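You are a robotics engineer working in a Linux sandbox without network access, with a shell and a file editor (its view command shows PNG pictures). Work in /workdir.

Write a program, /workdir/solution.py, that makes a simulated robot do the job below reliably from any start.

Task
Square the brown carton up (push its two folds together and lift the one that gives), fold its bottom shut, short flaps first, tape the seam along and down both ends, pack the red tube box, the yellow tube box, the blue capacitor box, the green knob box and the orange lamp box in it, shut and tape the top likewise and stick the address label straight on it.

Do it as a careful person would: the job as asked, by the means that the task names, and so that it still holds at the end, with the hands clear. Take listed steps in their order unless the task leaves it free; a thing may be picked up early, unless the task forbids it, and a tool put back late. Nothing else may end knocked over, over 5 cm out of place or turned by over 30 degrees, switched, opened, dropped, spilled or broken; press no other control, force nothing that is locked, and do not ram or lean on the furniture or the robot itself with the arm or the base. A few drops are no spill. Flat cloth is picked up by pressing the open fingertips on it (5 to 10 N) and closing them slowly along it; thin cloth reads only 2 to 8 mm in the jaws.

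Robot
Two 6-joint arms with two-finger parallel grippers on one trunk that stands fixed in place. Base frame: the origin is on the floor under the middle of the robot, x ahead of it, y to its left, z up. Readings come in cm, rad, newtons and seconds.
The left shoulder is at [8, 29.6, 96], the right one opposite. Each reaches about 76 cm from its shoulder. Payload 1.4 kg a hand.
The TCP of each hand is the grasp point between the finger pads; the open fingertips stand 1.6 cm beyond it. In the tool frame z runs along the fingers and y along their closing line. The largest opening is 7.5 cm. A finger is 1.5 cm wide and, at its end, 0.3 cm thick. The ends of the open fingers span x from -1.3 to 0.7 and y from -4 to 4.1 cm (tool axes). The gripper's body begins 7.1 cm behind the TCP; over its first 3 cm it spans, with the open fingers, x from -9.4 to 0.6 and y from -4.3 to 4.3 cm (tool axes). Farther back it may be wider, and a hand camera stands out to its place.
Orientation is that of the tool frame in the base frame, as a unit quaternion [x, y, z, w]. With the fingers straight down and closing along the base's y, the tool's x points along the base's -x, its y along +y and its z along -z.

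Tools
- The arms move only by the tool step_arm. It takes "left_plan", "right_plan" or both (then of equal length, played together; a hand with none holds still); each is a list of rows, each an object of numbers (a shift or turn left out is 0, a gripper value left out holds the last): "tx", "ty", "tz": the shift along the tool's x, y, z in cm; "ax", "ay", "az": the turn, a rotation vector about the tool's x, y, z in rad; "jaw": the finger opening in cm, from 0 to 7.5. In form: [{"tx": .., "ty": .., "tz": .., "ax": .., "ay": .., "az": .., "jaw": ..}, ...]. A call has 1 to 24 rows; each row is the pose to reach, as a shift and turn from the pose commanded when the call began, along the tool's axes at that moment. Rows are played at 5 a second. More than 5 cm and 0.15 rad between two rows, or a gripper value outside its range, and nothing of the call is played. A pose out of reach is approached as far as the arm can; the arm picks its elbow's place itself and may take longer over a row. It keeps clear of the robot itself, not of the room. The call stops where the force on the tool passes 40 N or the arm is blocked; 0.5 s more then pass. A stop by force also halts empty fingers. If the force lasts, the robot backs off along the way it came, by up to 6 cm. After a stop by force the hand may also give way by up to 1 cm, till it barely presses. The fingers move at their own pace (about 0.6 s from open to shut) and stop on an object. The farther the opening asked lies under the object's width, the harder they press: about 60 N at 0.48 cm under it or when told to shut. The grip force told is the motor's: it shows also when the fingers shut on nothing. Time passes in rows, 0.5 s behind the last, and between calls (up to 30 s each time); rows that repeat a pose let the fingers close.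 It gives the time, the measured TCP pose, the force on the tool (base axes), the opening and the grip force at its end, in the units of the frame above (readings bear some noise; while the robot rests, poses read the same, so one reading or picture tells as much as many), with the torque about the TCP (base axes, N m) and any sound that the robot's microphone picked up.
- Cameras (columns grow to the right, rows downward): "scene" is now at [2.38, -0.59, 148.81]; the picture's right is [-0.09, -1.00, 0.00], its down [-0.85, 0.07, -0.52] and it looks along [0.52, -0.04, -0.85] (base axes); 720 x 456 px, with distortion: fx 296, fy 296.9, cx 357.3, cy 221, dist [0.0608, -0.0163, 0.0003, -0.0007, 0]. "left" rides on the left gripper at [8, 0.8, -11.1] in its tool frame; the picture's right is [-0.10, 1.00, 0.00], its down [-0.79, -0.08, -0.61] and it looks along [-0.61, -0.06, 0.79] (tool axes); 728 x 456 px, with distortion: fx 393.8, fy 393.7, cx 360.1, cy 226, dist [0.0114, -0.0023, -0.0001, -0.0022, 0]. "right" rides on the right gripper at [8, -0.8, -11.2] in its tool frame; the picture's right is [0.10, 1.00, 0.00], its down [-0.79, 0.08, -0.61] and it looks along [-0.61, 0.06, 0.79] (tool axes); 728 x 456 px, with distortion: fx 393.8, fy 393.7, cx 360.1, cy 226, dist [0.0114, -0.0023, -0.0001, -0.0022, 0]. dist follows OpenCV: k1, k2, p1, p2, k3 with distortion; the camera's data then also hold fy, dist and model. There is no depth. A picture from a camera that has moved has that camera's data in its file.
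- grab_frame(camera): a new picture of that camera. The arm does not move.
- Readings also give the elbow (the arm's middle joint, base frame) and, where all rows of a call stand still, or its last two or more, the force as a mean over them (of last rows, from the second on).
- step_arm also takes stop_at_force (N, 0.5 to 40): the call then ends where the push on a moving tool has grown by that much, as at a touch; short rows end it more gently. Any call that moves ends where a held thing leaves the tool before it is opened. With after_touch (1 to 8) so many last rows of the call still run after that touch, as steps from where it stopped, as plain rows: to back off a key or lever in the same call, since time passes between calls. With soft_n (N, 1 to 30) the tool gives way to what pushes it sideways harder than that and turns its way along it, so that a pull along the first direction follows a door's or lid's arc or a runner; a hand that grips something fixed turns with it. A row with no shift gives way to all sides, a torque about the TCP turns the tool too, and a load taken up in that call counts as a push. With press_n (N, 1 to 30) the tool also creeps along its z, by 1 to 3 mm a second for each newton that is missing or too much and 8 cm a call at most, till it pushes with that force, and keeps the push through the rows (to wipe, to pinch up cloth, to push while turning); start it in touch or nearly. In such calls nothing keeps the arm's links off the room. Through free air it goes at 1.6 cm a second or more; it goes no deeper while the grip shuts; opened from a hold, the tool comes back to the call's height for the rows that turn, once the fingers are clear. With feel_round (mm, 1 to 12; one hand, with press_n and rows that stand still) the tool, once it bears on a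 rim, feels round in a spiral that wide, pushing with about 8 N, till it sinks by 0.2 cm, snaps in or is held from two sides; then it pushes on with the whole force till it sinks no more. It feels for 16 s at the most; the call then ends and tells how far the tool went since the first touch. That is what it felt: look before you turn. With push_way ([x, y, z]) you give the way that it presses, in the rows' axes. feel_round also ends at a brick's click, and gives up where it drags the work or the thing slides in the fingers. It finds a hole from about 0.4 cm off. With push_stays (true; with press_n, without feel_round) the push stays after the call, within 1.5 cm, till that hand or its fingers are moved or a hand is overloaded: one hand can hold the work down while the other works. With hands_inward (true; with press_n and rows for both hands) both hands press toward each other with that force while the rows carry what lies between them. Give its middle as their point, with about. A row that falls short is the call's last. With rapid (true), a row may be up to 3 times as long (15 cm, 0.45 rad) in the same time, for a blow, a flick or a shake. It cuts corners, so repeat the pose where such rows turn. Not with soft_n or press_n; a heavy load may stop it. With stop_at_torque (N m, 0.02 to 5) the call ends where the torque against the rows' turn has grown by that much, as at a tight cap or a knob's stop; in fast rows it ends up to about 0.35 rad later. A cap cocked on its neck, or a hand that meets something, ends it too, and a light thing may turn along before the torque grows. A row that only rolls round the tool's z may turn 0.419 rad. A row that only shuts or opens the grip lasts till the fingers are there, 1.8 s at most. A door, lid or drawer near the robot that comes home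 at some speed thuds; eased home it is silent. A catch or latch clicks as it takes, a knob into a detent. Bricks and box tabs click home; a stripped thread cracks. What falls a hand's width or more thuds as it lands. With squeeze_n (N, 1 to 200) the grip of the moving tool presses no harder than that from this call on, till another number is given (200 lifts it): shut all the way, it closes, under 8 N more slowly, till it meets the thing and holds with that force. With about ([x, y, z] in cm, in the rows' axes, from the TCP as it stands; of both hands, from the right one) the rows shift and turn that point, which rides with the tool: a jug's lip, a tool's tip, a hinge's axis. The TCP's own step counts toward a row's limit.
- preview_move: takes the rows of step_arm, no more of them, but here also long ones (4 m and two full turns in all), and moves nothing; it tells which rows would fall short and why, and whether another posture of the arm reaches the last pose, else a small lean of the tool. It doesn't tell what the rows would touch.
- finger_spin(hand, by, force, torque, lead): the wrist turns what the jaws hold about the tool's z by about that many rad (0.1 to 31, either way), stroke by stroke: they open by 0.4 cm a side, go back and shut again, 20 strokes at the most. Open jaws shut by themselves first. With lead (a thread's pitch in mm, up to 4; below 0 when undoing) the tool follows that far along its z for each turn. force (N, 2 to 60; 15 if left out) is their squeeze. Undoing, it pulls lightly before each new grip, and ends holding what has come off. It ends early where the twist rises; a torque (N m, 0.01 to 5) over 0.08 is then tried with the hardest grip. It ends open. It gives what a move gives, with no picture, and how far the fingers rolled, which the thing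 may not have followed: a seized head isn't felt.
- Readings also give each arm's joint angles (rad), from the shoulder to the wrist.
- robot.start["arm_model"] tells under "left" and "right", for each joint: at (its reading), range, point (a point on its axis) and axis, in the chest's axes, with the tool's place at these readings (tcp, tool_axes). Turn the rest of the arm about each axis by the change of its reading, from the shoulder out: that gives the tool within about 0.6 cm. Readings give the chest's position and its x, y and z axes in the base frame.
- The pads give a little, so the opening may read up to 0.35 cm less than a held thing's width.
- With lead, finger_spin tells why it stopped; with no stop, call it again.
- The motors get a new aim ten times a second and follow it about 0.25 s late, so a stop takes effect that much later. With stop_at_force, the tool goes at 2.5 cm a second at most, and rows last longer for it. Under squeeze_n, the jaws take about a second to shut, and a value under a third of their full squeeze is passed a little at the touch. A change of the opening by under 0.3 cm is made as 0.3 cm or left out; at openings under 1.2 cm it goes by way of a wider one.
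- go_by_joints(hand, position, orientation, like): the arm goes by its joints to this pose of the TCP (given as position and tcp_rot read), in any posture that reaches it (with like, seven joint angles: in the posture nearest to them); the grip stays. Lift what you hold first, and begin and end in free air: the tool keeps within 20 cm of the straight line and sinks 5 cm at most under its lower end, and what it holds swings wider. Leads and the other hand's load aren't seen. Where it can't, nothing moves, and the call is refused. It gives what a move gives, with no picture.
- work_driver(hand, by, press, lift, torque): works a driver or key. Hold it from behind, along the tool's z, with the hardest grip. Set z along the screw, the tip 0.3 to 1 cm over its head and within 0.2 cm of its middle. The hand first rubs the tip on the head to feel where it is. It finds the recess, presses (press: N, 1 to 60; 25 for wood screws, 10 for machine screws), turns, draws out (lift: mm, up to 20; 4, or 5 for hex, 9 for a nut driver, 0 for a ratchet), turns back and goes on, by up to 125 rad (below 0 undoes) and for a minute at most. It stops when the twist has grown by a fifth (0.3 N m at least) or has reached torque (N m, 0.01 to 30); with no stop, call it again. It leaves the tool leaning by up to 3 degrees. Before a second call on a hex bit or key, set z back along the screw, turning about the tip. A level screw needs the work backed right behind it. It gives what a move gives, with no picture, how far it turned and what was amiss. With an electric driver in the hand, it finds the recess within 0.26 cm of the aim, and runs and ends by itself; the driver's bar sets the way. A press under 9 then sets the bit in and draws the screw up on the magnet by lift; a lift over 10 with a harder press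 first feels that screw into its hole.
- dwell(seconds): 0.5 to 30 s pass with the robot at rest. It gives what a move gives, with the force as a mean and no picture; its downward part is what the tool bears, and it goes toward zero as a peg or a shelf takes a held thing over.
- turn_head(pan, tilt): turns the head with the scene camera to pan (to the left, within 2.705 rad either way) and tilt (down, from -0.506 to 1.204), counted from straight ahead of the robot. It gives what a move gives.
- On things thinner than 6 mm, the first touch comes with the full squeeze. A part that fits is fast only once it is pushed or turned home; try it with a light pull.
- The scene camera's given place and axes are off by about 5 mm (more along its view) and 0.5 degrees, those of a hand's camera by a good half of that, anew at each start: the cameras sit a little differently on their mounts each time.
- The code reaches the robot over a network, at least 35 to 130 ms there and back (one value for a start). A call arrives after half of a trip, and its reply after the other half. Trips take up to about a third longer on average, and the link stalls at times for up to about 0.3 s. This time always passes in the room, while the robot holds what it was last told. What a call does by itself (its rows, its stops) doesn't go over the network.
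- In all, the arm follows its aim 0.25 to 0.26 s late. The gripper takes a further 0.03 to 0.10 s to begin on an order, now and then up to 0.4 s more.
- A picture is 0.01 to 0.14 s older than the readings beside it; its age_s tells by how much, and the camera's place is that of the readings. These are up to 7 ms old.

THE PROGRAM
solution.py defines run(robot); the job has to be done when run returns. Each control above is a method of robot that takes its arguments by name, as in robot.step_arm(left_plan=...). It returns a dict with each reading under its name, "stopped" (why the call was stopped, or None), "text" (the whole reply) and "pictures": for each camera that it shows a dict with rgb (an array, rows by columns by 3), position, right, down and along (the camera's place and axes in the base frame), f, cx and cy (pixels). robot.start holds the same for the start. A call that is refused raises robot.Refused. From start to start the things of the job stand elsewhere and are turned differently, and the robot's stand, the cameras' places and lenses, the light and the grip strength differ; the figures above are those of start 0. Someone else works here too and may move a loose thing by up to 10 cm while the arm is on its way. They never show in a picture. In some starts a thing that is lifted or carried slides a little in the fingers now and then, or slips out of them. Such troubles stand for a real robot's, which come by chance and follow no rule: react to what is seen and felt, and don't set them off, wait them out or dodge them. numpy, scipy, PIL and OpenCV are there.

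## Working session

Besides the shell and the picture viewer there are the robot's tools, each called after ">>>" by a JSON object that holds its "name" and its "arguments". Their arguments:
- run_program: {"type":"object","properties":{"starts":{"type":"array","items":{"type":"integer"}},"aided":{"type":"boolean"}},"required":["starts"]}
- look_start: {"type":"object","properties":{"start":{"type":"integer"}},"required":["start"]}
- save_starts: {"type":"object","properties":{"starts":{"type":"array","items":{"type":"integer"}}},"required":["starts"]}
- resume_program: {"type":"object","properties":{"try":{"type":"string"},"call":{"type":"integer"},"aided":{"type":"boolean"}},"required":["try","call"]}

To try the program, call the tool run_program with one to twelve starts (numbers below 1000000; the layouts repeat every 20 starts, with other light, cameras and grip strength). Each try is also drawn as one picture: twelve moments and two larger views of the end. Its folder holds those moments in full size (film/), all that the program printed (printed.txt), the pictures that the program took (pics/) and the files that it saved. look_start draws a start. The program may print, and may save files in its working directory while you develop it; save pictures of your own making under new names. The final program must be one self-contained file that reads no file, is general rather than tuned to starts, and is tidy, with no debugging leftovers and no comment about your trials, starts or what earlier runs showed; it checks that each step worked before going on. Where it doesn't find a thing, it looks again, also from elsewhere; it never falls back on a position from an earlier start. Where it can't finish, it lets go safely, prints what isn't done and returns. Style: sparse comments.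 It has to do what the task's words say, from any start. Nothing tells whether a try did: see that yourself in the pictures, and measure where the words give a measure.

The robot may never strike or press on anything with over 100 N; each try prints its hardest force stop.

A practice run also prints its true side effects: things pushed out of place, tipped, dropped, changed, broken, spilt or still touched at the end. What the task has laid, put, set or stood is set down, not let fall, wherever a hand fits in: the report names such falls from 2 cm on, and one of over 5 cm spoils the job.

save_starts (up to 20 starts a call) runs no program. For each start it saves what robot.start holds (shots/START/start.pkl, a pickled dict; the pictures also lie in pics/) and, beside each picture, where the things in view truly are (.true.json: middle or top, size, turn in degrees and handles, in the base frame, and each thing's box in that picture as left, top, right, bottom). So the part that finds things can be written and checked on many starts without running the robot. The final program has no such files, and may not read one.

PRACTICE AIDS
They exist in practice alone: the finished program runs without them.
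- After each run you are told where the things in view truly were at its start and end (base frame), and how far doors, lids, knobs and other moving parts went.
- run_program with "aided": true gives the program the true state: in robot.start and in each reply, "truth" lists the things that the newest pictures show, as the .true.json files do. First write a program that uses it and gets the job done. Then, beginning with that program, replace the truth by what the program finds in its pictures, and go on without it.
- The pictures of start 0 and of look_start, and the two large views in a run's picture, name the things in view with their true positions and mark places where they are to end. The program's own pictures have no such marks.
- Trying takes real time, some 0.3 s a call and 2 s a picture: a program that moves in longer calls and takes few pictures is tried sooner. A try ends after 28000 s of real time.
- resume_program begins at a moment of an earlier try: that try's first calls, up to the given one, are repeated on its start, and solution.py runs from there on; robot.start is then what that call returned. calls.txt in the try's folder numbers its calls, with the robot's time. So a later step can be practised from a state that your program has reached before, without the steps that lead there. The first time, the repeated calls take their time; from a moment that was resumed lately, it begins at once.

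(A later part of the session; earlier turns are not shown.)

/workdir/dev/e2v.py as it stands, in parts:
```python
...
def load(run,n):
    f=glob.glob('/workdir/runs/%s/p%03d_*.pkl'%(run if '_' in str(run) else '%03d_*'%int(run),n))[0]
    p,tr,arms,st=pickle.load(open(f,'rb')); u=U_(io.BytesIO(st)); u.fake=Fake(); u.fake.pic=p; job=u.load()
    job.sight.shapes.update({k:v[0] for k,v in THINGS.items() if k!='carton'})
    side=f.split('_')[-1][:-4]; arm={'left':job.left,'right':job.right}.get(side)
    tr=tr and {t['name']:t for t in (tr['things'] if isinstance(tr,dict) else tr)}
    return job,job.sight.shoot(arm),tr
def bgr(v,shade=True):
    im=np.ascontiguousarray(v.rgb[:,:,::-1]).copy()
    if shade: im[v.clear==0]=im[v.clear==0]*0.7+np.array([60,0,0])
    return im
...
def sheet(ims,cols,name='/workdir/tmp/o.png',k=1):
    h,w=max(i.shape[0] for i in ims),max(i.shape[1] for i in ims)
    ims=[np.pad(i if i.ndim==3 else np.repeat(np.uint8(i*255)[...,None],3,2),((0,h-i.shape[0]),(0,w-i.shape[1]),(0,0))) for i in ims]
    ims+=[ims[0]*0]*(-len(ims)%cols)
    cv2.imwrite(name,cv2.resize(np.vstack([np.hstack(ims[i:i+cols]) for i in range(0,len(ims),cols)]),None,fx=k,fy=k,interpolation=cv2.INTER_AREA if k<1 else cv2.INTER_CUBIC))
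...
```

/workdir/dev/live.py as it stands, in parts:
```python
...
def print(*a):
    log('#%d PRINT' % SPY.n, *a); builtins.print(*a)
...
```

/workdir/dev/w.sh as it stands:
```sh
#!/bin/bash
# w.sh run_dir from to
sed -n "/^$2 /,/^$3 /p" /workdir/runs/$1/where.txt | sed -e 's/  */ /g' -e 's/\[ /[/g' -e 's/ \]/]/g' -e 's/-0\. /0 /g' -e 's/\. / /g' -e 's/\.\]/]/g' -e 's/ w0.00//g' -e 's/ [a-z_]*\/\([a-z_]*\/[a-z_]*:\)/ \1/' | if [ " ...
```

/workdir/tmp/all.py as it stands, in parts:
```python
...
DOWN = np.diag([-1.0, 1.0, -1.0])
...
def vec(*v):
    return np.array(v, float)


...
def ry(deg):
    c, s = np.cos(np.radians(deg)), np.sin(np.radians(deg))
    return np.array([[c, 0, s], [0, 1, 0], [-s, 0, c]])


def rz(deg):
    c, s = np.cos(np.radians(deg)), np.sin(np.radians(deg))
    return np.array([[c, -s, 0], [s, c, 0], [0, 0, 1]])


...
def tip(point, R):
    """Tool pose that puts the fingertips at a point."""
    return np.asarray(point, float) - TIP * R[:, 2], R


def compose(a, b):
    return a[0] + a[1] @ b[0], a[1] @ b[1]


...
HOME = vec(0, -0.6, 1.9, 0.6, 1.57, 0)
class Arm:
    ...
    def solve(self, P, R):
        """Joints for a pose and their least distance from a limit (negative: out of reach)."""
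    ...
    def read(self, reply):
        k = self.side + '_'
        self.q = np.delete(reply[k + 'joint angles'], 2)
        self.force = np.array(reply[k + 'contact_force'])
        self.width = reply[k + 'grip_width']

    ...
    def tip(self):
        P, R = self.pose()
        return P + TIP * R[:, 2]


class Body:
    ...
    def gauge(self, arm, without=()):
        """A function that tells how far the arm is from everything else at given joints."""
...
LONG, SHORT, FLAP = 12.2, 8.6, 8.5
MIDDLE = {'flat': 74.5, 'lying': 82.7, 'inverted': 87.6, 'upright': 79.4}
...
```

>>> {"name": "run_program", "arguments": {"starts": [17], "aided": true}}

```text
start 17: the program ran to its end; ended at 26 s after 8 calls; force stops 0; side effects: none; picture: runs/078_start17/film.png
truly, at the start (base frame, cm): brown carton middle [47.6, -5.8, 74.2], turned -96.0 degrees; red tube box middle [43.7, 16.7, 76.0], turned -96.0 degrees; brown carton inside top [43.1, -5.3, 82.8], turned -96.0 degrees; yellow tube box middle [41.2, 25.8, 76.0], turned 115.0 degrees; blue capacitor box middle [68.1, 2.2, 75.5], turned 126.0 degrees; green knob box middle [57.1, 22.5, 75.6], turned -30.0 degrees; orange lamp box middle [39.5, -40.2, 75.5], turned -154.0 degrees; address label middle [66.6, 14.7, 81.5], turned -78.0 degrees; brown carton front bottom flap middle [38.2, -4.7, 74.2], turned to 0.0 degrees (shut 90.0, open 0.0); brown carton left bottom flap middle [39.0, -1.3, 74.9], turned to 0.0 degrees (shut 90.0, open 0.0); brown carton back bottom flap middle [36.3, -21.6, 75.2], turned to 0.0 degrees (shut 90.0, open 0.0); brown carton left wall middle [47.9, -2.3, 74.9], turned to 2.0 degrees (shut 90.0, open 0.0); brown carton back wall middle [45.7, -22.7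, 75.2], turned to 178.0 degrees (shut 90.0, open 0.0); brown carton front top flap middle [56.9, -6.8, 74.2], turned to 0.0 degrees (shut 90.0, open 0.0); brown carton left top flap middle [56.9, -3.3, 74.9], turned to 0.0 degrees (shut 90.0, open 0.0); brown carton back top flap middle [55.0, -23.7, 75.2], turned to 0.0 degrees (shut 90.0, open 0.0)
truly, at the end (base frame, cm): brown carton middle [47.6, -5.8, 74.2], turned -96.0 degrees; red tube box middle [43.7, 16.7, 76.0], turned -96.0 degrees; brown carton inside top [43.1, -5.3, 82.8], turned -96.0 degrees; yellow tube box middle [41.2, 25.8, 76.0], turned 115.0 degrees; blue capacitor box middle [68.1, 2.2, 75.5], turned 126.0 degrees; green knob box middle [57.1, 22.5, 75.6], turned -30.0 degrees; orange lamp box middle [39.5, -40.2, 75.5], turned -154.0 degrees; address label middle [66.6, 14.7, 81.5], turned -78.0 degrees; brown carton left bottom flap middle [39.0, -1.3, 74.9], turned to 0.0 degrees (shut 90.0, open 0.0); brown carton front bottom flap middle [38.2, -4.7, 74.2], turned to 0.0 degrees (shut 90.0, open 0.0); brown carton left wall middle [47.9, -2.3, 74.9], turned to 2.0 degrees (shut 90.0, open 0.0); brown carton left top flap middle [56.9, -3.3, 74.9], turned to 0.0 degrees (shut 90.0, open 0.0); brown carton back bottom flap middle [36.3, -21.6, 75.2], turned to 0.0 degrees (shut 90.0, open 0.0); brown carton front top flap middle [56.9, -6.8, 74.2], turned to 0.0 degrees (shut 90.0, open 0.0); brown carton back wall middle [45.7, -22.7, 75.2], turned to 178.0 degrees (shut 90.0, open 0.0); brown carton back top flap middle [55.0, -23.7, 75.2], turned to 0.0 degrees (shut 90.0, open 0.0)
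truly, parts that move: brown carton front bottom flap turns from 90 (shut) to 0 (open) degrees: 0 at the start, 0 to 0 on the way, 0 at the end; brown carton left bottom flap turns from 90 (shut) to 0 (open) degrees: 0 at the start, 0 to 0 on the way, 0 at the end; brown carton back bottom flap turns from 90 (shut) to 0 (open) degrees: 0 at the start, 0 to 0 on the way, 0 at the end; brown carton left wall turns from 90 (shut) to 0 (open) degrees: 2 at the start, 2 to 2 on the way, 2 at the end; brown carton back wall turns from 90 (shut) to 0 (open) degrees: 178 at the start, 178 to 178 on the way, 178 at the end; brown carton front top flap turns from 90 (shut) to 0 (open) degrees: 0 at the start, 0 to 0 on the way, 0 at the end; brown carton left top flap turns from 90 (shut) to 0 (open) degrees: 0 at the start, 0 to 0 on the way, 0 at the end; brown carton back top flap turns from 90 (shut) to 0 (open) degrees: 0 at the start, 0 to 0 on the way, 0 at the end
Done.
```

```bash
cd /workdir && cat runs/078_start17/log.txt | cut -c1-900
```

```text
left hand would fall short: row 6, 7, 8, 9, 10, 11, 12, 13 (row 6: the arm would meet the robot's body; short by 0.8 cm and 0.035 rad; no clear posture reaches the last pose from here; it does with the tool turned by [-0.122, 0.14, -0.192] rad about the base axes)
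[32.7  2.7 85.2] [[  6.   30.   96. ]
 [  7.8  29.2  96. ]
 [ 20.8  23.5 118.3]
 [ 24.8  21.7  93.5]
 [ 31.   19.   90.5]
 [ 31.   19.   90.5]] 0.9386940922891034
[29.1  4.9 79.2] [[  6.   30.   96. ]
 [  7.8  29.2  96. ]
 [ 22.4  22.9 117.1]
 [ 23.6  22.4  91.9]
 [ 28.6  20.2  87. ]
 [ 28.6  20.2  87. ]] -1.7516326052386506
[27.6  5.8 77.2] [[  6.   30.   96. ]
 [  7.8  29.2  96. ]
 [ 22.8  22.7 116.8]
 [ 23.2  22.6  91.6]
 [ 27.7  20.6  86. ]
 [ 27.7  20.6  86. ]] -2.262648866150988
#7 PRINT Done.
END #7 t=26 real 14
```

```bash
cd /workdir && cat tmp/h3.py | head -40; cat dev/dry2.py
```

```text
exec(open('dev/e2v.py').read())
job,v,tr=load('076_start14',698)
job.place(job.sight.carton(v,job.carton)[0])
rec=[]
job.body.travel=lambda arm,P,jaw=None:None
job.body.track=lambda fr:rec.extend(fr)
job.look=lambda:None
for a in job.arms: a.width=0
job.spin(138.3)
Q=np.array([[a.joints(*f[a][0]) for a in job.arms] for f in rec])
g=job.body.gauge(job.right,[k for k in job.room if k!='platform'])
print(np.array([g(q[1]) for q in Q]).round(1)); print(np.degrees(Q[[0,-8,-1]]).round())
open('dev/x6.py','w').write('Q=np.array(%s)\n'%Q.round(4).tolist()+'''
def script(job):
    b=job.body; job.rest()
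    old=b.note
    def note(r):
        log(SPY.n, r['stopped'], r['text'][:700]); return old(r)
    for arm,q in zip(b.arms,Q[24]): b.travel(arm,q,jaw=0)
    b.note=note
    b.drive({arm:[arm.command(q) for q in Q[25:,k]] for k,arm in enumerate(b.arms)})
    b.drive({arm:[arm.command(Q[-1,k])] for k,arm in enumerate(b.arms)})
    log(SPY.last.keys())
    pic()
''')
"""offline dry run of the whole job on layouts: python3 dev/dry2.py 0 8 ..."""
import os,sys,traceback,pickle,time,glob
src=''.join(open(f).read() for f in sorted(glob.glob('/workdir/src/[a-e]_*.py')))
open('/workdir/tmp/all.py','w').write(src); exec(compile(src,'/workdir/tmp/all.py','exec'))
np.set_printoptions(precision=1,suppress=True,linewidth=170)
LAY=pickle.load(open('/workdir/tmp/lay0.pkl','rb'))
FIX={8:((54,-23,3),(-20,-5)),15:((59,-24,1),(-15,-5)),12:(None,(-5,-5)),1:((64,-13,-3),(-10,-5))}
NM={'red':'red tube box','yellow':'yellow tube box','blue':'blue capacitor box','green':'green knob box','orange':'orange lamp box'}
SEEN=set()
def layout(s):
    card,sh,T=LAY[s]; c,h=FIX.get(s,(None,None))
    if c: card=vec(c[0],c[1],74),rz(c[2])
    if h: sh=vec(*h,0)
    P={'card':card,'table':(vec(63.2,-2.3,74)+sh,rz(0)),'gun':(vec(57,-41.6,76.9)+sh,rz(10)),'paper':(vec(74,38.8,74)+sh,rz(0))}
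    for k,n in {**NM,'label':'address label','carton':'brown carton'}.items(): P[k]=np.array(T[n]['centre']),rz(T[n]['yaw']+90)
    return P
SKIP=('drive','track','glide','move','shift','travel','joints','<listcomp>','<dictcomp>','<genexpr>','<lambda>','press','jaws','fold','roll','attempt','tried','rest')
def where():
    st=[x for x in traceback.extract_stack() if x.filename.endswith('all.py') and x.name not in SKIP]
    return '%s/%s:%d'%(st[-2].name[:7] if len(st)>1 else '',st[-1].name,st[-1].lineno)
class Mock:
    Refused=RuntimeError
    def __getattr__(s,k): return lambda **kw:s.start
def one(s,verbose):
    P=layout(s); worst={}; near={}; rows=[0]; ev=[]
    robot=Mock(); robot.start=pickle.load(open(f'/workdir/shots/{s}/start.pkl','rb')); body=Body(robot); body.note=lambda r:r
    def drive(aims,jaws=None,**o):
        b=body; rows[0]+=max(map(len,aims.values())); b.heard+='rip'; f=where()
        for a,w in (jaws or {}).items():
            a.width=w
            if 'squeeze_n' in o: a.width=2.1 if 'take_gun' in f else BOXES[last[0]][1]-.1 if '/pick' in f else 0
        for a,qs in aims.items():
            if np.abs(qs[-1]-a.aim).max()<1e-9 and not jaws: continue
            room=b.room; o_=b.left if a is b.right else b.right
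            loaded=a.load is not None and np.any(a.load[0]); off=qs[-1]-a.goal
            pts=[q-off*(k/len(qs) if loaded else 0) for k,q in enumerate(qs)][::2]+[a.goal] if not loaded else [a.goal]
            pts=TRUE.pop(a,pts)
            for name in [k for k in room if k not in('carton','far','low') and not (k==last[0] and f.split('/')[1][:5] in('reach','pick:','take_','strok','stick','peel_','lay_g'))]+['arm']:
                b.room={name:room[name]} if name!='arm' else {'far':(np.ones(3)*999,np.eye(3),np.ones(3))}
                if name!='arm': o_.balls=lambda q:(np.full((1,3),999.),np.ones(1))
                c=b.gauge(a); o_.__dict__.pop('balls',None)
                d=c(a.goal) if name=='arm' and len(aims)>1 else min(map(c,pts))
                if d<(0.5 if name!='table' else -3 if len(a.held) else -0.6):
                    k=(f,a.side[0],name); near[k]=min(d,near.get(k,9))
            b.room=room
        for a in aims: a.q=a.goal.copy(); a.aim=aims[a][-1]
    TRUE={}
    def track(frames,*a,**k):
        for arm in frames[0]: TRUE[arm]=[arm.solve(*fr[arm][0])[0] for fr in frames[::2]+frames[-1:]]
        Body.track(body,frames,*a,**k); TRUE.clear()
    body.drive=drive; body.track=track; body.wait=body.settle=body.realign=lambda *a,**k:None
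    for arm in body.arms:
        def joints(P,R,arm=arm):
            q,room=arm.solve(P,R)
            if room<0.04:
                k=(arm.side[0],where()); j=np.argmin(np.minimum(q-LIMITS[:,0],LIMITS[:,1]-q))+1
                if k not in worst or room<worst[k][0]: worst[k]=(room,j,P.round())
            return Arm.joints(arm,P,R)
        arm.joints=joints
    sight=Sight(body); last=[None]
    class V:
        def fit(s,shape,pose,*a): return pose,1
        def taped(s,*a): return np.ones(3,bool)
    def spot(name,views,reach=None): sight.poses.setdefault(name,P[name]); last[0]=name; return True
    sight.shoot=lambda arm=None:V(); sight.calibrate=lambda:[]; sight.spot=spot; sight.measure=lambda n,v,r:(sight.poses[n],1)
    sight.flat_carton=lambda v:Carton('flat',*P['carton'][0][:2],heading(P['carton'][1])); sight.carton=lambda v,g,*a:(g,1); sight.gun_grip=lambda a,g:g
    job=Job(body,sight); t0=time.time()
    def stroke(ways,force):
        Job.stroke(job,ways,force)
        if len(ways)==1:
            way=list(ways.values())[0]; n=min(job.unpacked,key=lambda n:np.linalg.norm((job.poses[n][0]-way[0][0])[:2])); job.poses[n]=(job.poses[n][0]+way[-1][0]-way[0][0],job.poses[n][1]); last[0]=n
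    job.stroke=stroke
    def look():
        if job.carton.stance=='flat' and job.carton.angle>60 and not moved: moved.append(1); job.place(replace(job.carton,y=job.carton.y-3.5,x=job.carton.x+1,angle=80))
        job.rest(); return V()
    job.look=look; job.shows=lambda *a:False; moved=[]
    for n in ('put_aside','draw_out','lay_gun'):
        def w(*a,n=n):
            r=getattr(Job,n)(job,*a); k='gun' if n=='lay_gun' else a[0]; e='%s%s(%.0f,%.0f,%.0f)'%('DRAW ' if n=='draw_out' else '',k[:3],*job.poses[k][0][:2],heading(job.poses[k][1]))
            if e not in ev: ev.append(e)
        setattr(job,n,w)
    job.attempt=job.tried=lambda f,*a,**k:f(*a); err=''
    try:
        for what,step in job.steps():
            step()
            if what.startswith('lay the'): ev.append('EDGE %.1f'%(job.gun_spot[0][1]-job.edges[2]))
            if what.startswith('square'): ev.append('sq %.1f'%job.carton.x)
    except Exception as e: err=' | '.join('%s:%d'%(x.name,x.lineno) for x in traceback.extract_tb(e.__traceback__)[1:])+' '+repr(e)
    print('==',s,'bench',np.array(job.bench),' '.join(ev),'rows',rows[0],'%.0fs'%(time.time()-t0),err and 'ERR '+err)
    lim=0.5 if verbose else 0
    o=['IK %s %s %.0f q%d'%(*k,np.degrees(v[0]),v[1]) for k,v in worst.items() if verbose or v[0]<-0.03]+['%s %s %s %.1f'%(k[0],k[1],k[2],v) for k,v in near.items() if v<lim]
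    o=[x for x in o if x not in SEEN]; SEEN.update(o)
    if o: print('    '+'; '.join(o))
    return job
if __name__=='__main__':
    for s in sys.argv[1:]:
        if s!='-v': one(int(s),'-v' in sys.argv)
```

```bash
cd /workdir && cat > tmp/h4.py <<'E'
exec(open('dev/e2v.py').read())
job,v,tr=load('076_start14',698)
b=job.body
for a in job.arms: a.width=0; a.goal=HOME.copy(); a.offset*=0; a.bias*=0
def ev(arm,R,stance,x,y,wall,half,ns=np.linspace(-20,-118,8)):
    g=b.gauge(arm,[k for k in job.room if k!='platform']); out=[]
    for k,n in enumerate(ns):
        for gap in ((0,2.5) if k in(0,len(ns)-1) else (0,)):
            fr=vec(x,y,MIDDLE[stance]+5.05),rz(n)
            q,room=arm.solve(*compose(fr,tip(vec(arm.sign*(wall+.7+gap),-arm.sign*(half-3.2),-2.5),R)))
            out.append((np.degrees(room),g(q)))
    return np.array(out).min(0)
for arm,opts in ((job.right,list(product((75,90,105,120,135),(20,25,30,38,45),(-60,-45,-30,-15,0,30)))),(job.left,list(product((30,45,60,75),(20,30,40,50),(-30,0,30))))):
  for stance in ('upright','inverted'):
    res=[]
    for o in opts:
        R=rz(o[0])@ry(-o[1])@rz(o[2])@DOWN
        e=np.array([ev(arm,R,stance,x,y,*w) for x,y in ((37,-5),(37,0),(41,-5),(41,0)) for w in ((SHORT,LONG),(LONG,SHORT))])
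        res.append((min(e[:,0].min()/8,e[:,1].min()),o,e.min(0)))
    res.sort(key=lambda r:-r[0])
    print(arm.side,stance); [print('  ',round(r[0],2),r[1],r[2]) for r in res[:8]]
    print('  old',[(r[1],r[2].round(1).tolist()) for r in res if r[1] in((105,45,0),(90,30,-30),(45,45,0),(60,40,0),(45,30,0))])
E
python3 tmp/h4.py
```

```text
right upright
   3.75 (75, 20, 30) [36.34  3.75]
   3.75 (90, 20, 30) [34.7   3.75]
   3.33 (90, 20, 0) [31.83  3.33]
   3.15 (105, 20, 0) [25.24  3.33]
   2.65 (75, 25, 30) [34.29  2.65]
   2.65 (90, 25, 30) [33.07  2.65]
   2.27 (105, 25, -15) [24.91  2.27]
   2.25 (105, 20, 30) [17.98  3.41]
  old [((90, 30, -30), [-5.8, 1.5]), ((105, 45, 0), [10.6, -3.2])]
right inverted
   3.13 (90, 30, 0) [25.03  6.64]
   3.08 (90, 25, 30) [24.67  6.76]
   3.01 (105, 45, 0) [24.07  5.01]
   3.0 (90, 30, 30) [23.97  6.7 ]
   2.87 (90, 25, 0) [22.98  6.69]
   2.75 (90, 38, 30) [22.03  6.62]
   2.71 (105, 38, 0) [21.71  6.58]
   2.7 (90, 20, 30) [21.58  6.81]
  old [((105, 45, 0), [24.1, 5.0]), ((90, 30, -30), [-5.8, 6.5])]
left upright
   1.85 (60, 20, -30) [14.81  3.75]
   1.64 (75, 20, -30) [13.1   3.75]
   1.55 (45, 20, -30) [12.39  3.75]
   1.49 (30, 30, -30) [19.05  1.49]
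   1.49 (60, 30, -30) [35.01  1.49]
   1.49 (75, 30, -30) [25.61  1.49]
   1.49 (45, 30, -30) [36.63  1.49]
   0.89 (45, 30, 0) [24.34  0.89]
  old [((45, 30, 0), [24.3, 0.9]), ((60, 40, 0), [4.6, -1.8])]
left inverted
   3.16 (45, 40, -30) [25.25  7.19]
   3.13 (30, 50, 0) [25.04  3.59]
   2.83 (45, 40, 0) [22.66  6.41]
   2.68 (45, 50, -30) [21.45  4.51]
   2.6 (45, 30, -30) [20.77  7.39]
   2.23 (60, 30, -30) [17.81  7.46]
   2.14 (30, 40, -30) [17.12  7.19]
   1.95 (30, 50, -30) [15.61  4.51]
  old [((60, 40, 0), [4.6, 6.4]), ((45, 30, 0), [-3.6, 7.3])]
```

```bash
cd /workdir && sed -e 's/  */ /g' -e 's/\[ /[/g' -e 's/ \]/]/g' runs/076_start13/log.txt | cut -c1-170 | head -50
```

```text
#45 t=117 park_gun
#49 gun right [46.4 -42. 9.7] 0.70 err [-0.5 -0.4 0. -0.3] tilt 0
#64 t=163 square_up
#64 t=163 put_aside yellow
#71 yellow left [36.3 30.7 -5.4] 1.00 err [0.4 0. 0. -0.4] tilt 0
#85 t=202 put_aside green
#89 green left [48.4 19.1 -83.3] 1.00 err [-0.1 -0.3 0. -0.3] tilt 0
#104 t=236 put_aside red
#108 red left [30. 17.4 -1.9] 0.99 err [0. -0.2 0. 0.1] tilt 0
#124 carton flat 2 [37.8 -2.9 6.5] moved [0.1 0.1 -0.5] 0.86 err [-0. 0. 0.5] z 74.2 tilt 0 
#124 t=269 stroke 8
#138 REALIGN look/rest/realign:412 [1.2 -1.5 -0.2 0.1 1.4 -1.6] [0.4 -0.5 0.5 0.1 0.4 1.4]
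#141 carton flat 2 [38.4 0.1 -2.7] moved [0.4 0.1 -2.7] 0.87 err [0.1 0.2 0.3] z 74.2 tilt 0 
#142 carton flat 2 [38.4 -0. -2.7] moved [-0. -0.1 0.] 0.88 err [0.1 0.1 0.3] z 74.2 tilt 0 
#142 t=305 push_folds 1.0 18
#167 carton flat 31 [41. 27.6 -5.] moved [0.1 0.5 0.9] 0.71 err [0.1 0.1 0.] z 74.2 tilt 0 bbf=0 btf=0 bw=149 fbf=0 lbf=0 ltf=0 lw=31
#167 t=377 stroke 8
#171 REALIGN lay_out/stroke/realign:412 [-0.2 0.2 -0.1 -2. -0.6 -0.7] [-1.7 -0.5 1.2 3.4 4.3 -1.4]
#182 REALIGN look/rest/realign:412 [0.1 -0.8 -0.7 0.3 -1.8 -1.] [2.4 -0.6 0.1 -10.5 -8.2 3.]
#184 REALIGN look/rest/realign:412 [0. -0.8 -0.6 0.3 -1.8 -1.] [-0.2 -1. -0.5 -0.2 -0.9 1.6]
#187 carton flat 3 [36.9 9.5 -1.8] moved [0.1 2.3 0.] 0.86 err [-0. 0.1 0.2] z 74.2 tilt 0 
#187 carton flat 7 [36.8 9.5 -2.9] moved [-0. 2.3 -1.1] 0.70 err [-0.1 0.1 -0.9] z 74.2 tilt 0 
#187 t=435 stroke 8
#189 REALIGN lay_out/stroke/realign:412 [-0.2 0.5 -0.1 -0.5 -1.1 -0.8] [-0.2 -0.1 -2.1 0.8 0.5 -0.5]
#199 REALIGN look/rest/realign:412 [0.1 -1.3 -0.2 -0.1 -1.9 -0.9] [-0.4 -0.5 0.3 0.3 1.8 0.3]
#201 REALIGN look/rest/realign:412 [0. -1.3 0.1 -0.2 -1.8 -0.9] [0.1 -1.8 0.5 -0.5 -0.3 0.5]
#203 carton flat 3 [38.1 -0.6 -0.3] moved [0.1 -0.6 -0.3] 0.84 err [-0. 0.2 0.7] z 74.2 tilt 0 
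#204 carton flat 3 [38.1 -0.6 -0.3] moved [0. 0. 0.] 0.84 err [-0. 0.2 0.7] z 74.2 tilt 0 
#204 t=469 push_folds 1.1 21
#228 carton flat 79 [38.8 -3.4 1.6] moved [0.8 -2.8 2.] 0.74 err [0.2 -0.1 -0.4] z 74.2 tilt 0 bbf=0 btf=0 bw=102 lw=78 rbf=0 rtf=0 rw=78
#228 t=542 turn_bottom_up
#228 t=542 tumble inverted 4 90
#242 REALIGN look/rest/realign:412 [-0.3 -0.9 -0.3 0.2 0.2 -0.5] [-0.2 -1.2 -0.6 0.3 0.1 0.2]
#244 carton inverted 4 [41.4 0.1 0.1] moved [0.4 0.1 0.1] 0.74 err [0.3 0. 0.1] z 92.1 tilt 90 bbf=0 fbf=0 lbf=0 ltf=0 lw=90 rbf=0 rw=90
#244 carton lying 4 [45.7 -1.6 -11.5] moved [6.9 1.9 -13.2] 0.38 err [13.2 -1.7 -11.5] z 87.6 tilt 90 bbf=0 fbf=0 lbf=0 ltf=0 lw=90 rbf=0 rw=90
#244 carton inverted 4 [41.4 0.1 0.2] moved [0. 0. 0.] 0.74 err [0.3 0. 0.2] z 92.1 tilt 90 bbf=0 fbf=0 lbf=0 ltf=0 lw=90 rbf=0 rw=90
#244 t=599 seal
#244 t=599 bend_short_flaps
#259 carton inverted 2 [41.3 0.3 -0.6] moved [-0.2 0.2 -0.7] 0.72 err [0.3 0.1 -0.6] z 92.1 tilt 90 bbf=0 fbf=0 lbf=72 ltf=0 lw=90 rbf=71 rw=90
#259 carton inverted 4 [41.3 0.2 -0.4] moved [-0.1 0.1 -0.6] 0.57 err [0.3 0. -0.4] z 92.1 tilt 90 bbf=0 fbf=0 lbf=72 ltf=0 lw=90 rbf=71 rw=90
#259 carton inverted 2 [41.3 0.3 -0.6] moved [0. 0. 0.] 0.72 err [0.3 0.1 -0.6] z 92.1 tilt 90 bbf=0 fbf=0 lbf=72 ltf=0 lw=90 rbf=71 rw=90
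#259 t=655 shut
#259 t=655 slide
#271 carton inverted 2 [39.2 -2.4 20.9] moved [-0.3 0.6 1.9] 0.67 err [0.2 0.2 -0.1] z 92.1 tilt 90 bbf=0 bw=92 fbf=0 lbf=72 lw=88 rbf=71 rw=88
#306 REALIGN look/rest/realign:412 [-0.1 1.1 0.3 -0.9 -1.7 2.3] [-0.4 -1. -0.7 0.4 -0.2 -0.3]
#308 carton inverted 0 [38.9 -2.6 20.4] moved [-0.3 -0.2 -0.4] 0.71 err [0.2 0.3 0.4] z 92.1 tilt 90 bbf=90 bw=91 fbf=90 ftf=2 lbf=90 ltf=0 lw=89 rbf=90
#308 t=780 strip 8.5
#314 gun right [55.3 -42.5 54.5] 0.62 err [-0.1 -0.7 0. -0.5] tilt 0
#324 grip [-7.7 -2.8 -0.6] turn [0. -0.5 0.] 1.00 err [-0.3 0.2 0.] [-12.9 -3. 0.] w 2.18
#329 roller [-0.4 -13.3 -1.8] aim [-13.4 -1.5] f [0. -9. -10.] rip, rip w 2.18
```

```bash
cd /workdir && dev/w.sh 076_start13 142 167 | cut -c1-170; dev/w.sh 076_start13 204 228 | cut -c1-170; grep -n "def push_folds" tmp/all.py solution.py
```

```text
142 305 look/shoot:726 L [38 30.4 117] e[-0.6 0.4 0.7] f[1 -2 3] R [37.2 -29.9 119] e[-0.4 0.1 0.5] f[-2 2 -5]
143 312 tried/push_folds:1100 L [40.5 13.8 80.4] e[1.5 1.1 2.4] f[0 2 3] R [37.2 -29.9 119.2] e[-0.4 0.1 0.7] f[-2 2 -4]
144 312 tried/push_folds:1100 L [38.7 12.7 77.8] e[-0.3 0.1 -0.2] f[0 1 3] R [37.2 -29.9 119.2] e[-0.4 0.1 0.7] f[-1 2 -3]
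145 318 tried/push_folds:1101 L [38.6 12.5 77.8] e[-0.4 -0.1 -0.2] f[-1 1 3] R [37.1 -30.2 78.1] e[0.1 0 -0.2] f[1 1 2]
146 318 tried/push_folds:1101 L [38.6 12.5 77.8] e[-0.4 -0.1 -0.2] f[-1 2 3] R [37.1 -30.3 78.1] e[0.2 0 -0.2] f[1 0 2] w1.30
147 319 tried/push_folds:1102 L [38.6 12.5 77.8] e[-0.4 -0.1 -0.2] f[-1 0 3] R [37.1 -30.3 78.1] e[0.2 0 -0.2] f[1 0 3] w1.30
148 320 tried/push_folds:1103 L [39.3 12.7 78.1] e[0.3 0 0.1] f[-6 0 2] R [36.6 -30.4 78.2] e[-0.3 -0.1 -0.1] f[6 -2 -3] w1.30
149 321 tried/push_folds:1103 L [38.4 12.6 77.8] e[-0.5 0 -0.2] f[0 0 3] R [36.8 -30.2 78.3] e[-0.1 0.1 0.1] f[6 -3 -3] w1.30
150 322 tried/push_folds:1104 L [38.7 12.6 74.1] e[-0.3 -0.1 -0.1] f[2 0 4] R [36.9 -30.1 74.5] e[0 0.2 0] f[1 0 3] w1.30
151 324 tried/push_folds:1105 L [38.6 12.7 74] e[-0.4 0 -0.2] f[2 2 11] R [36.9 -30.1 74.3] e[0 0.2 -0.1] f[0 -2 6] w1.30
152 326 tried/push_folds:1108 L [38.6 12.5 74] e[-0.4 -0.1 0.1] f[0 6 12] R [36.8 -28.9 74.4] e[-0.1 0 -0.1] f[4 -11 -2] w1.25
153 331 tried/push_folds:1112 L [38.6 12.5 74] e[-0.4 -0.2 0.1] f[-3 7 10] R [37.8 -27.1 82] e[0.5 -0.5 0.1] f[-2 -9 -2] w1.22
154 332 tried/push_folds:1112 L [38.6 12.5 74] e[-0.4 -0.2 0.1] f[-3 7 11] R [37.8 -27.1 82.2] e[0.5 -0.4 0.3] f[0 -10 -2] w1.22
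155 337 tried/push_folds:1120 L [38.6 12.5 74.1] e[-0.3 -0.1 0.1] f[0 6 10] R [38.4 -13.1 91.7] e[-0.2 0.6 1.5] f[-6 -8 9] w1.25
156 339 tried/push_folds:1121 L [38.7 12.6 74.1] e[-0.3 -0.1 0.1] f[-3 5 10] R [38.4 -13 91.6] e[-0.2 0.7 1.4] f[-6 -7 15] w1.22
157 340 tried/push_folds:1122 L [38.7 12.6 74.1] e[-0.2 -0.1 0.2] f[0 4 7] R [38.5 -13 91.6] e[-0.1 0.7 1.4] f[-7 -6 14] w1.22
158 342 tried/push_folds:1123 L [39.4 16.6 78.1] e[0.2 -0.1 0.1] f[-1 -2 -5] R [38.5 -13 91.6] e[-0.2 0.7 1.4] f[-6 -6 14] w1.22
159 344 tried/push_folds:1124 L [39.9 22.7 90.3] e[0.4 0.1 0.3] f[0 -1 -4] R [38.5 -13 91.6] e[-0.2 0.7 1.4] f[-4 -5 15] w1.22
160 349 push_folds/rest:867 L [38.2 30.1 117.1] e[-0.4 0.1 0.7] f[0 2 4] R [38.5 -13 91.6] e[-0.1 0.7 1.4] f[-4 -5 14] w1.22
161 354 tried/push_folds:1126 L [38.2 30.2 117.1] e[-0.4 0.2 0.7] f[1 2 4] R [38.5 -0.9 83.1] e[-1 -0.3 -1.8] f[-5 -12 1] w1.30
162 364 tried/push_folds:1127 L [38.2 30.1 116.9] e[-0.4 0.2 0.6] f[0 2 4] R [38.4 -0.8 83] e[-1.2 -0.3 -1.9] f[-2 -8 2] w1.27
163 370 tried/push_folds:1128 L [38.2 30.1 117] e[-0.4 0.1 0.6] f[0 1 4] R [38.1 -19.8 90.6] e[0.1 0 0.1] f[6 5 1] w1.30
164 371 tried/push_folds:1129 L [38.2 30.1 116.9] e[-0.4 0.1 0.6] f[0 1 3] R [37.7 -22.8 94.5] e[-0.2 0 -0] f[-1 0 -5] w1.30
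165 377 look/rest:867 L [38.2 30.1 116.9] e[-0.4 0.2 0.6] f[0 2 3] R [37.3 -30 119.1] e[-0.3 0 0.7] f[1 2 5] w1.30
166 377 look/shoot:726 L [38.2 30.1 116.9] e[-0.4 0.2 0.6] f[0 2 3] R [37.3 -30 119.1] e[-0.3 0 0.7] f[1 2 5] w1.30
167 377 look/shoot:726 L [38.2 30.1 116.9] e[-0.4 0.2 0.6] f[0 2 3] R [37.3 -30 119.1] e[-0.3 0 0.7] f[1 2 5] w1.30
204 469 look/shoot:726 L [38.1 29.4 117] e[-0.4 -0.5 0.7] f[1 -1 4] R [37 -29.8 119.3] e[-0.6 0.2 0.9] f[-1 2 -6]
205 477 tried/push_folds:1100 L [39.9 13.1 80.3] e[1.8 1.1 2.3] f[1 2 3] R [37 -29.8 119.7] e[-0.6 0.2 1.2] f[-2 1 -5]
206 478 tried/push_folds:1100 L [37.9 12.2 77.7] e[-0.3 0.1 -0.3] f[1 1 3] R [37 -29.8 119.6] e[-0.6 0.2 1.2] f[-2 1 -5]
207 483 tried/push_folds:1101 L [38 12 77.8] e[-0.1 -0.1 -0.2] f[1 0 2] R [37.2 -30.8 78.4] e[-0.7 0.3 0] f[1 1 3]
208 484 tried/push_folds:1101 L [38 12 77.7] e[-0.2 0 -0.3] f[0 1 3] R [37.2 -30.7 78.4] e[-0.7 0.4 0] f[-2 1 2] w1.61
209 485 tried/push_folds:1102 L [38 12 77.7] e[-0.2 0 -0.3] f[1 2 2] R [37.2 -30.7 78.4] e[-0.7 0.4 0] f[-1 2 3] w1.61
210 486 tried/push_folds:1103 L [38.3 12 78.1] e[0.2 -0.1 0.1] f[-1 0 -5] R [38.2 -31.1 78.4] e[0.3 0 0] f[-6 4 1] w1.61
211 486 tried/push_folds:1103 L [38.1 12.1 78.1] e[0 0 0.1] f[6 0 -3] R [38.1 -31.1 78.5] e[0.2 0 0.1] f[-5 3 1] w1.61
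212 488 tried/push_folds:1104 L [38 12.1 74.1] e[-0.2 0 -0.1] f[1 0 4] R [38.1 -31.1 74.5] e[0.2 0 -0] f[2 1 3] w1.61
213 490 tried/push_folds:1105 L [38.1 12.2 74] e[0 0.1 -0.2] f[2 0 9] R [38.1 -31.2 74.4] e[0.2 -0.1 -0.2] f[-1 1 6] w1.59
214 492 tried/push_folds:1108 L [38.1 12.1 74.1] e[-0.1 -0.1 0] f[1 3 10] R [38 -29.6 74.5] e[0.1 0 -0.1] f[4 -10 -3] w1.56
215 497 tried/push_folds:1112 L [38 12 74.1] e[-0.1 -0.2 0.1] f[-1 5 9] R [39.5 -27.6 82.5] e[1.4 -0.3 0.5] f[0 -8 -1] w1.53
216 498 tried/push_folds:1112 L [38 12 74.1] e[-0.1 -0.2 0.1] f[0 5 9] R [39.5 -27.3 82.9] e[1.4 0 0.9] f[1 -9 -1] w1.53
217 503 tried/push_folds:1120 L [38 12 74.1] e[-0.1 -0.1 0] f[1 5 7] R [39.4 -13 91.9] e[0.5 1.3 1.4] f[-5 -7 8] w1.56
218 504 tried/push_folds:1121 L [38.1 12.1 74.1] e[-0.1 -0.1 0] f[0 2 7] R [39.3 -12.8 91.8] e[0.5 1.5 1.4] f[-5 -6 15] w1.53
219 506 tried/push_folds:1122 L [38.1 12.1 74.1] e[-0.1 -0.1 0.1] f[-2 1 5] R [39.3 -12.8 91.8] e[0.4 1.5 1.3] f[-6 -7 14] w1.53
220 508 tried/push_folds:1123 L [38.2 16 78.2] e[0 -0.2 0.2] f[0 -2 -4] R [39.4 -12.7 91.8] e[0.5 1.5 1.4] f[-6 -6 14] w1.53
221 510 tried/push_folds:1124 L [38.4 22.3 90.4] e[0.2 0.1 0.4] f[0 -2 -3] R [39.4 -12.8 91.8] e[0.5 1.5 1.3] f[-6 -6 14] w1.53
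222 514 push_folds/rest:867 L [38.3 29.8 117.1] e[-0.3 -0.2 0.8] f[-1 4 -3] R [39.4 -12.7 91.8] e[0.5 1.6 1.3] f[-5 -5 14] w1.53
223 519 tried/push_folds:1126 L [38.3 30 117.2] e[-0.3 0 0.9] f[0 1 -4] R [38.6 -5 87.4] e[-0.6 -3.9 2.2] f[-6 -15 10] w1.51
224 530 tried/push_folds:1127 L [38.3 29.9 117.3] e[-0.3 0 1] f[0 2 -2] R [38.7 -4.9 87.4] e[-0.6 -3.8 2.2] f[-5 -12 10] w1.51
225 535 tried/push_folds:1128 L [38.3 29.9 117.4] e[-0.3 0 1] f[-1 2 -2] R [39.3 -20.5 91.2] e[0.8 0 0.5] f[7 6 2] w1.59
226 537 tried/push_folds:1129 L [38.3 29.9 117.4] e[-0.3 0 1] f[0 2 -2] R [38.7 -23.5 94.8] e[0.1 0 0.1] f[0 1 -4] w1.61
227 542 look/rest:867 L [38.3 29.9 117.5] e[-0.3 -0.1 1.2] f[0 2 -2] R [37.1 -30 119.2] e[-0.6 0 0.8] f[1 2 5] w1.61
228 542 look/shoot:726 L [38.3 29.9 117.5] e[-0.3 -0.1 1.2] f[0 2 -2] R [37.1 -30 119.2] e[-0.6 0 0.8] f[1 2 5] w1.61
tmp/all.py:1075:    def push_folds(self, height, force):
solution.py:1075:    def push_folds(self, height, force):
```

```bash
cd /workdir && sed -e 's/  */ /g' -e 's/\[ /[/g' -e 's/ \]/]/g' runs/076_start8/log.txt | cut -c1-190 | grep -v REALIGN | tail -32; grep -h "STOP" runs/076_start*/log.txt | sed -e 's/  */ /g' | cut -c1-200
```

```text
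#537 gun right [36.5 32.2 -144.1] 0.07 err [-4.5 59.4 -24.6 91.9] tilt 67
#539 PRINT Trying again: the gun is nowhere to be seen
#539 t=1380 recover
#540 t=1382 strip 10
#546 gun right [50.2 -52.9 -111.5] 0.08 err [9.2 -25.7 -24.6 124.5] tilt 67
#546 t=1396 search gun
#550 gun scene [33.2 35.7 -172.4] 0.20 err [-7.8 62.9 -24.6 63.6] tilt 67
#554 gun right [46.9 -33.1 29.3] 0.08 err [5.8 -5.9 -24.6 -94.7] tilt 67
#557 gun right [44.9 -39.8 124.3] 0.08 err [3.9 -12.5 -24.6 0.3] tilt 67
#559 gun right [47.8 -47.7 -76.1] 0.17 err [6.8 -20.5 -24.6 159.9] tilt 67
#562 gun right [80.3 37.1 -156.6] 0.04 err [39.3 64.4 -24.6 79.4] tilt 67
#565 gun right [81.1 14.3 179.5] 0.04 err [40.1 41.6 -24.6 55.5] tilt 67
#568 gun right [36.5 32.1 -141.4] 0.08 err [-4.5 59.4 -24.6 94.6] tilt 67
#570 PRINT Trying again: the gun is nowhere to be seen
#570 t=1462 recover
#571 t=1464 strip 11
#577 gun right [50.6 -54.4 -172.6] 0.07 err [9.6 -27.2 -24.6 63.4] tilt 67
#577 t=1479 search gun
#581 gun scene [33.2 35.6 -171.5] 0.20 err [-7.8 62.8 -24.6 64.5] tilt 67
#585 gun right [47.8 -32.8 36.4] 0.09 err [6.8 -5.6 -24.6 -87.6] tilt 67
#588 gun right [44.4 -37.9 121.3] 0.08 err [3.4 -10.6 -24.6 -2.7] tilt 67
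#590 gun right [47.8 -47.5 -76.] 0.17 err [6.8 -20.3 -24.6 160.] tilt 67
#593 gun right [80.3 40.2 -148.9] 0.04 err [39.2 67.4 -24.6 87.1] tilt 67
#596 gun right [81.1 14.3 -160.7] 0.04 err [40.1 41.6 -24.6 75.3] tilt 67
#599 gun right [36.6 32.1 -143.9] 0.08 err [-4.5 59.3 -24.6 92.1] tilt 67
#601 PRINT Trying again: the gun is nowhere to be seen
#601 t=1545 recover
#602 PRINT Stopped: the tape does not hold
script:1861 | seal:1670 | tape_half:1660
#603 pic scene bbf=90 btf=0 bw=92 fbf=90 lbf=90 rbf=90 rtf=-0 rw=88
#603 t=1547 recover
END #606 t=1555 real 1753
#712 STOP spin/look/rest:867 stopped in row 18 (left hand): the arm was blocked (forearm on something outside); the commanded pose is now the measured one | [6.1 4.5 2.5] [ 0.2 -0.4 -0.7]
#386 STOP tried/strip/roll:1616 stopped in row 19 (right hand): the arm was blocked; the commanded pose is now the measured one | [ 0.2 -1.5 0.8] [-0.5 -1.2 -2.5]
#421 STOP tried/strip/roll:1616 stopped in row 19 (right hand): the arm was blocked; the commanded pose is now the measured one | [ 0.6 -0.5 0.2] [ 0.1 -0.3 -0.5]
#456 STOP tried/strip/roll:1616 stopped in row 19 (right hand): the arm was blocked; the commanded pose is now the measured one | [-0.8 -1. 1.4] [-0.1 -0.8 -1.8]
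#491 STOP tried/strip/roll:1616 stopped in row 19 (right hand): the arm was blocked; the commanded pose is now the measured one | [ 0.4 -0.8 0.6] [ 0.2 -0.9 -0.8]
#526 STOP tried/strip/roll:1616 stopped in row 19 (right hand): the arm was blocked; the commanded pose is now the measured one | [-0.2 -1.8 0.7] [ 1.3 -0.9 -1.3]
#479 STOP pack_box/pick/reach_for:1015 stopped in row 1 (left hand): the force on the tool passed its limit at 44 N (the readings are from after the stop); the commanded pose is now the measured one |
#706 STOP spin/look/rest:867 stopped in row 17 (left hand): the arm was blocked (forearm on something outside); the commanded pose is now the measured one | [ 2.2 -2.9 4.6] [-0.4 0.1 0.1]
#796 STOP stick_label/peel_label:1686 stopped in row 1 (left hand): the arm was blocked (hand on something outside); the commanded pose is now the measured one | [-0.5 1.3 0.5] [ 0.2 -0.7 -1.3]
#382 STOP tried/strip/roll:1616 stopped in row 19 (right hand): the arm was blocked; the commanded pose is now the measured one | [-0.7 0. 1.5] [ 1. -0.6 -1.9]
#418 STOP tried/strip/roll:1616 stopped in row 19 (right hand): the arm was blocked; the commanded pose is now the measured one | [-0.5 -0.6 0.3] [-0.3 -0.4 -1. ]
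#454 STOP tried/strip/roll:1616 stopped in row 19 (right hand): the arm was blocked; the commanded pose is now the measured one | [-0.8 0.1 0.3] [-0.9 -1.5 -1.3]
#490 STOP tried/strip/roll:1616 stopped in row 19 (right hand): the arm was blocked; the commanded pose is now the measured one | [-0.3 0.5 0.1] [ 0.2 -0.5 -2. ]
#526 STOP tried/strip/roll:1616 stopped in row 19 (right hand): the arm was blocked; the commanded pose is now the measured one | [-0.5 0.3 1. ] [ 0.2 -0.4 -1.2]
#319 STOP tried/strip/take_gun:1550 stopped in row 7 (right hand): the held thing left the tool; the commanded pose is now the measured one | [0.2 0.7 0.5] [ 0.6 -0.5 -0.9]
#398 STOP tried/strip/take_gun:1550 stopped in row 8 (right hand): the held thing left the tool; the commanded pose is now the measured one | [-0.3 0. 1.1] [ 0.1 -0.2 -0.4]
#475 STOP tape_half/tried/strip:1625 stopped in row 10 (right hand): the held thing left the tool; the commanded pose is now the measured one | [-0.9 -1. 1.1] [-0.1 -0.2 -0.7]
```

```bash
cd /workdir && dev/w.sh 076_start8 458 484 R | cut -c1-170; grep -n "#4[5-9][0-9]" runs/076_start8/log.txt | sed -e 's/  */ /g' | cut -c1-200; for s in 17 18; do grep -A8 "left the tool" runs/076_start$s/log.txt | sed -e 's/  */ /g' | cut -c1-160; done; ls runs/076_start8/p4[5-9]*
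```

```text
458 1172 strip/hold_again:1529 R [37.6 -30.1 117.9] e[-0.5 -0.2 0.9] f[0 -2 -3] w5.98
459 1173 strip/hold_again:1529 R [37.6 -30.1 117.9] e[-0.5 -0.2 0.9] f[-1 -2 -2] w5.98
460 1174 hold_again/hold:1524 R [37.6 -30.1 117.9] e[-0.5 -0.2 0.9] f[0 -2 -2] w5.98
461 1175 strip/take_gun:1541 R [37.6 -30.2 117.9] e[-0.5 -0.3 0.9] f[0 0 -2] w4.60
462 1181 take_gun/reach_for:1003 R [47.5 -41.4 105.8] e[2.8 17.8 21.2] f[-7 3 -6] w4.60
463 1186 take_gun/reach_for:1003 R [46.3 -57.1 88.2] e[1.5 2.1 3.7] f[-8 10 -3] w4.60
464 1188 take_gun/reach_for:1003 R [44.6 -59 84.8] e[-0.1 0.1 0.3] f[-10 11 -1] w4.60
465 1189 take_gun/reach_for:1003 R [44.5 -59 84.8] e[-0.2 0.2 0.3] f[0 -1 -1] w6.99
466 1189 reach_for/shoot:726 R [44.5 -59 84.8] e[-0.2 0.2 0.3] f[0 -1 -1] w6.99
467 1191 take_gun/reach_for:1014 R [44.5 -60.2 78.7] e[0.1 0.1 0.2] f[1 1 3] w4.60
468 1192 take_gun/reach_for:1015 R [44.2 -60.4 78.4] e[-0.2 -0.1 -0] f[-6 8 1] w4.60
469 1192 take_gun/reach_for:1015 R [44.5 -60.3 78.4] e[0.1 0 -0] f[8 -8 -0] w4.60
470 1194 take_gun/reach_for:1016 R [44.5 -60.4 75] e[0.1 -0.1 0] f[0 0 3] w4.60
471 1195 strip/take_gun:1544 R [44.5 -60.2 74.8] e[0 0 -0.1] f[-4 7 3] w2.19
472 1197 strip/take_gun:1550 R [44.6 -60.2 82.2] e[0.2 0.1 -0.8] f[2 0 -9] w2.19
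473 1202 tried/strip:1625 R [50.7 -46.9 96.1] e[10.9 -25.1 -10.7] f[9 -5 -1] w2.19
474 1208 tried/strip:1625 R [47.7 -30.4 104.6] e[7.9 -8.6 -2.3] f[7 -1 -0] w2.19
475 1211 tried/strip:1625 R [45.3 -25.4 109.9] e[5.5 -3.6 3.1] f[0 0 -1]
476 1213 recover/hold:1524 R [45.3 -25.4 109.9] e[0 0 -0] f[0 0 1]
477 1214 tried/recover:877 R [42.8 -25 117.6] e[0.5 0.1 0.3] f[-2 -3 -5]
478 1217 recover/rest:867 R [37.6 -29.8 117.5] e[-0.4 0.2 0.6] f[2 3 4]
479 1218 strip/take_gun:1541 R [37.6 -29.7 117.5] e[-0.4 0.2 0.6] f[3 3 5] w4.62
480 1223 take_gun/reach_for:1003 R [47.5 -41 106.5] e[2.5 18.5 22] f[-7 4 -6] w4.62
481 1229 take_gun/reach_for:1003 R [47.1 -56.2 89.8] e[2.1 3.2 5.2] f[-10 11 -3] w4.62
482 1230 take_gun/reach_for:1003 R [44.9 -59.3 84.6] e[-0.1 0.1 0.1] f[-9 10 -1] w4.62
483 1232 take_gun/reach_for:1003 R [45 -59.3 84.7] e[0 0.1 0.1] f[5 -5 2] w7.04
484 1232 reach_for/shoot:726 R [45 -59.3 84.7] e[0 0.1 0.1] f[5 -5 2] w7.04
78:#455 carton inverted 0 [37.7 -0.1 0.3] moved [5.6 0.1 2. ] 0.83 err [-0.2 0.6 -1.7] z 92.1 tilt 90 bbf=90 bw=92 fbf=90 lbf=90 lw=88 rbf=90 rw=88
79:#455 t=1160 strip 8.5
80:#466 gun right [ 46.2 -52.7 55.6] 0.56 err [-1. -0.6 0. -0.4] tilt 0
81:#475 STOP tape_half/tried/strip:1625 stopped in row 10 (right hand): the held thing left the tool; the commanded pose is now the measured one | [-0.9 -1. 1.1] [-0.1 -0.2 -0.7]
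82:#475 tape_half/tried/strip:1625 heard: thud
83:#475 PRINT Trying again: stopped in row 10 (right hand): the held thing left the tool; the commanded pose is now the measured one
84:#475 t=1211 recover
85:#478 t=1217 strip 9
86:#484 gun right [ 50.2 -53.2 -81.2] 0.07 err [ 9.2 -26. -24.6 154.8] tilt 67
87:#484 t=1232 search gun
88:#488 gun scene [ 33.2 35.6 -172.2] 0.20 err [ -7.8 62.9 -24.6 63.8] tilt 67
89:#492 gun right [ 46.5 -32.7 30.9] 0.09 err [ 5.5 -5.5 -24.6 -93.1] tilt 67
90:#495 gun right [ 44.9 -39.7 115.1] 0.08 err [ 3.9 -12.4 -24.6 -8.9] tilt 67
91:#497 gun right [ 50.1 -49.1 -64.4] 0.19 err [ 9.1 -21.9 -24.6 171.6] tilt 67
#319 STOP tried/strip/take_gun:1550 stopped in row 7 (right hand): the held thing left the tool; the commanded pose is now the measured one | [0.2 0.7 0.5] [ 0.
#319 PRINT Trying again: stopped in row 7 (right hand): the held thing left the tool; the commanded pose is now the measured one
#319 t=807 recover
#324 REALIGN recover/rest/realign:412 [0.1 0.2 0.1 1.7 0.4 1. ] [-0.1 -1.2 -0.5 0.1 0.6 -0.1]
#325 t=825 strip 9
#331 gun right [ 46.9 -50.8 56.5] 0.60 err [-0.3 -0.7 0. -0.5] tilt 0
#341 grip [-7.5 -2.8 -0.6] turn [ 0. -1.3 0. ] 1.00 err [-0.8 -0.1 0.1] [-12.4 -2.7 -0.2] w 2.18
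#346 roller [ -0.1 -12.9 -1.7] aim [-13.4 -1.5] f [ 1. -10. -11.] rip w 2.20
 TRUE [ -0.3 -13.7 -2.4] err [ 0.4 -0.1 -1.6] z 92.3 tilt 90 bbf=90 bw=92 fbf=90 lbf=90 ltf=-0 lw=88 rbf=90
#348 roller [ -0.1 -10.9 1.4] aim [-10.3 1.2] f [ 3. -0. 9.] rip w 2.18
#398 STOP tried/strip/take_gun:1550 stopped in row 8 (right hand): the held thing left the tool; the commanded pose is now the measured one | [-0.3 0. 1.1] [ 0.
#398 PRINT Trying again: stopped in row 8 (right hand): the held thing left the tool; the commanded pose is now the measured one
#398 t=1032 recover
#403 t=1048 strip 9
#409 gun right [ 56.7 -42.7 56.1] 0.62 err [-0.1 -0.4 0. 0.1] tilt 0
#419 grip [-7.7 -2.8 -0.9] turn [ 0. -0.7 -0. ] 1.00 err [-0.5 -0.3 -0. ] [-12.7 -2.6 0.1] w 2.19
#424 roller [ 0.4 -12.5 -1.1] aim [-13.4 -1.5] f [ 2. -10. -10.] rip, rip w 2.19
 TRUE [ 0.3 -13. -1.5] err [ 0.1 0.5 -1.1] z 92.2 tilt 90 bbf=90 bw=92 fbf=90 lbf=90 rbf=90 rtf=0 rw=88
#426 roller [ -0.6 -11. 1.1] aim [-10.3 1.2] f [2. 2. 8.] rip w 2.19
 TRUE [ -0.4 -10.7 1.5] err [-0. 0.7 -1.1] z 92.1 tilt 90 bbf=90 bw=92 fbf=90 lbf=90 rbf=90 rtf=0 rw=88
runs/076_start8/p455_scene.pkl
runs/076_start8/p466_right.pkl
runs/076_start8/p484_right.pkl
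runs/076_start8/p488_scene.pkl
runs/076_start8/p492_right.pkl
runs/076_start8/p495_right.pkl
runs/076_start8/p497_right.pkl
```

```bash
cd /workdir && cat > tmp/q2.py <<'E'
exec(open('dev/e2v.py').read())
ims=[]
for n in (488,492,495,497,484,603):
    job,v,tr=load('076_start8',n); ims.append(bgr(v,False)); print(n,tr.get('red tape gun'))
sheet(ims[:4],2)
E
python3 tmp/q2.py
```

```text
488 None
492 None
495 None
497 None
484 None
603 None
```

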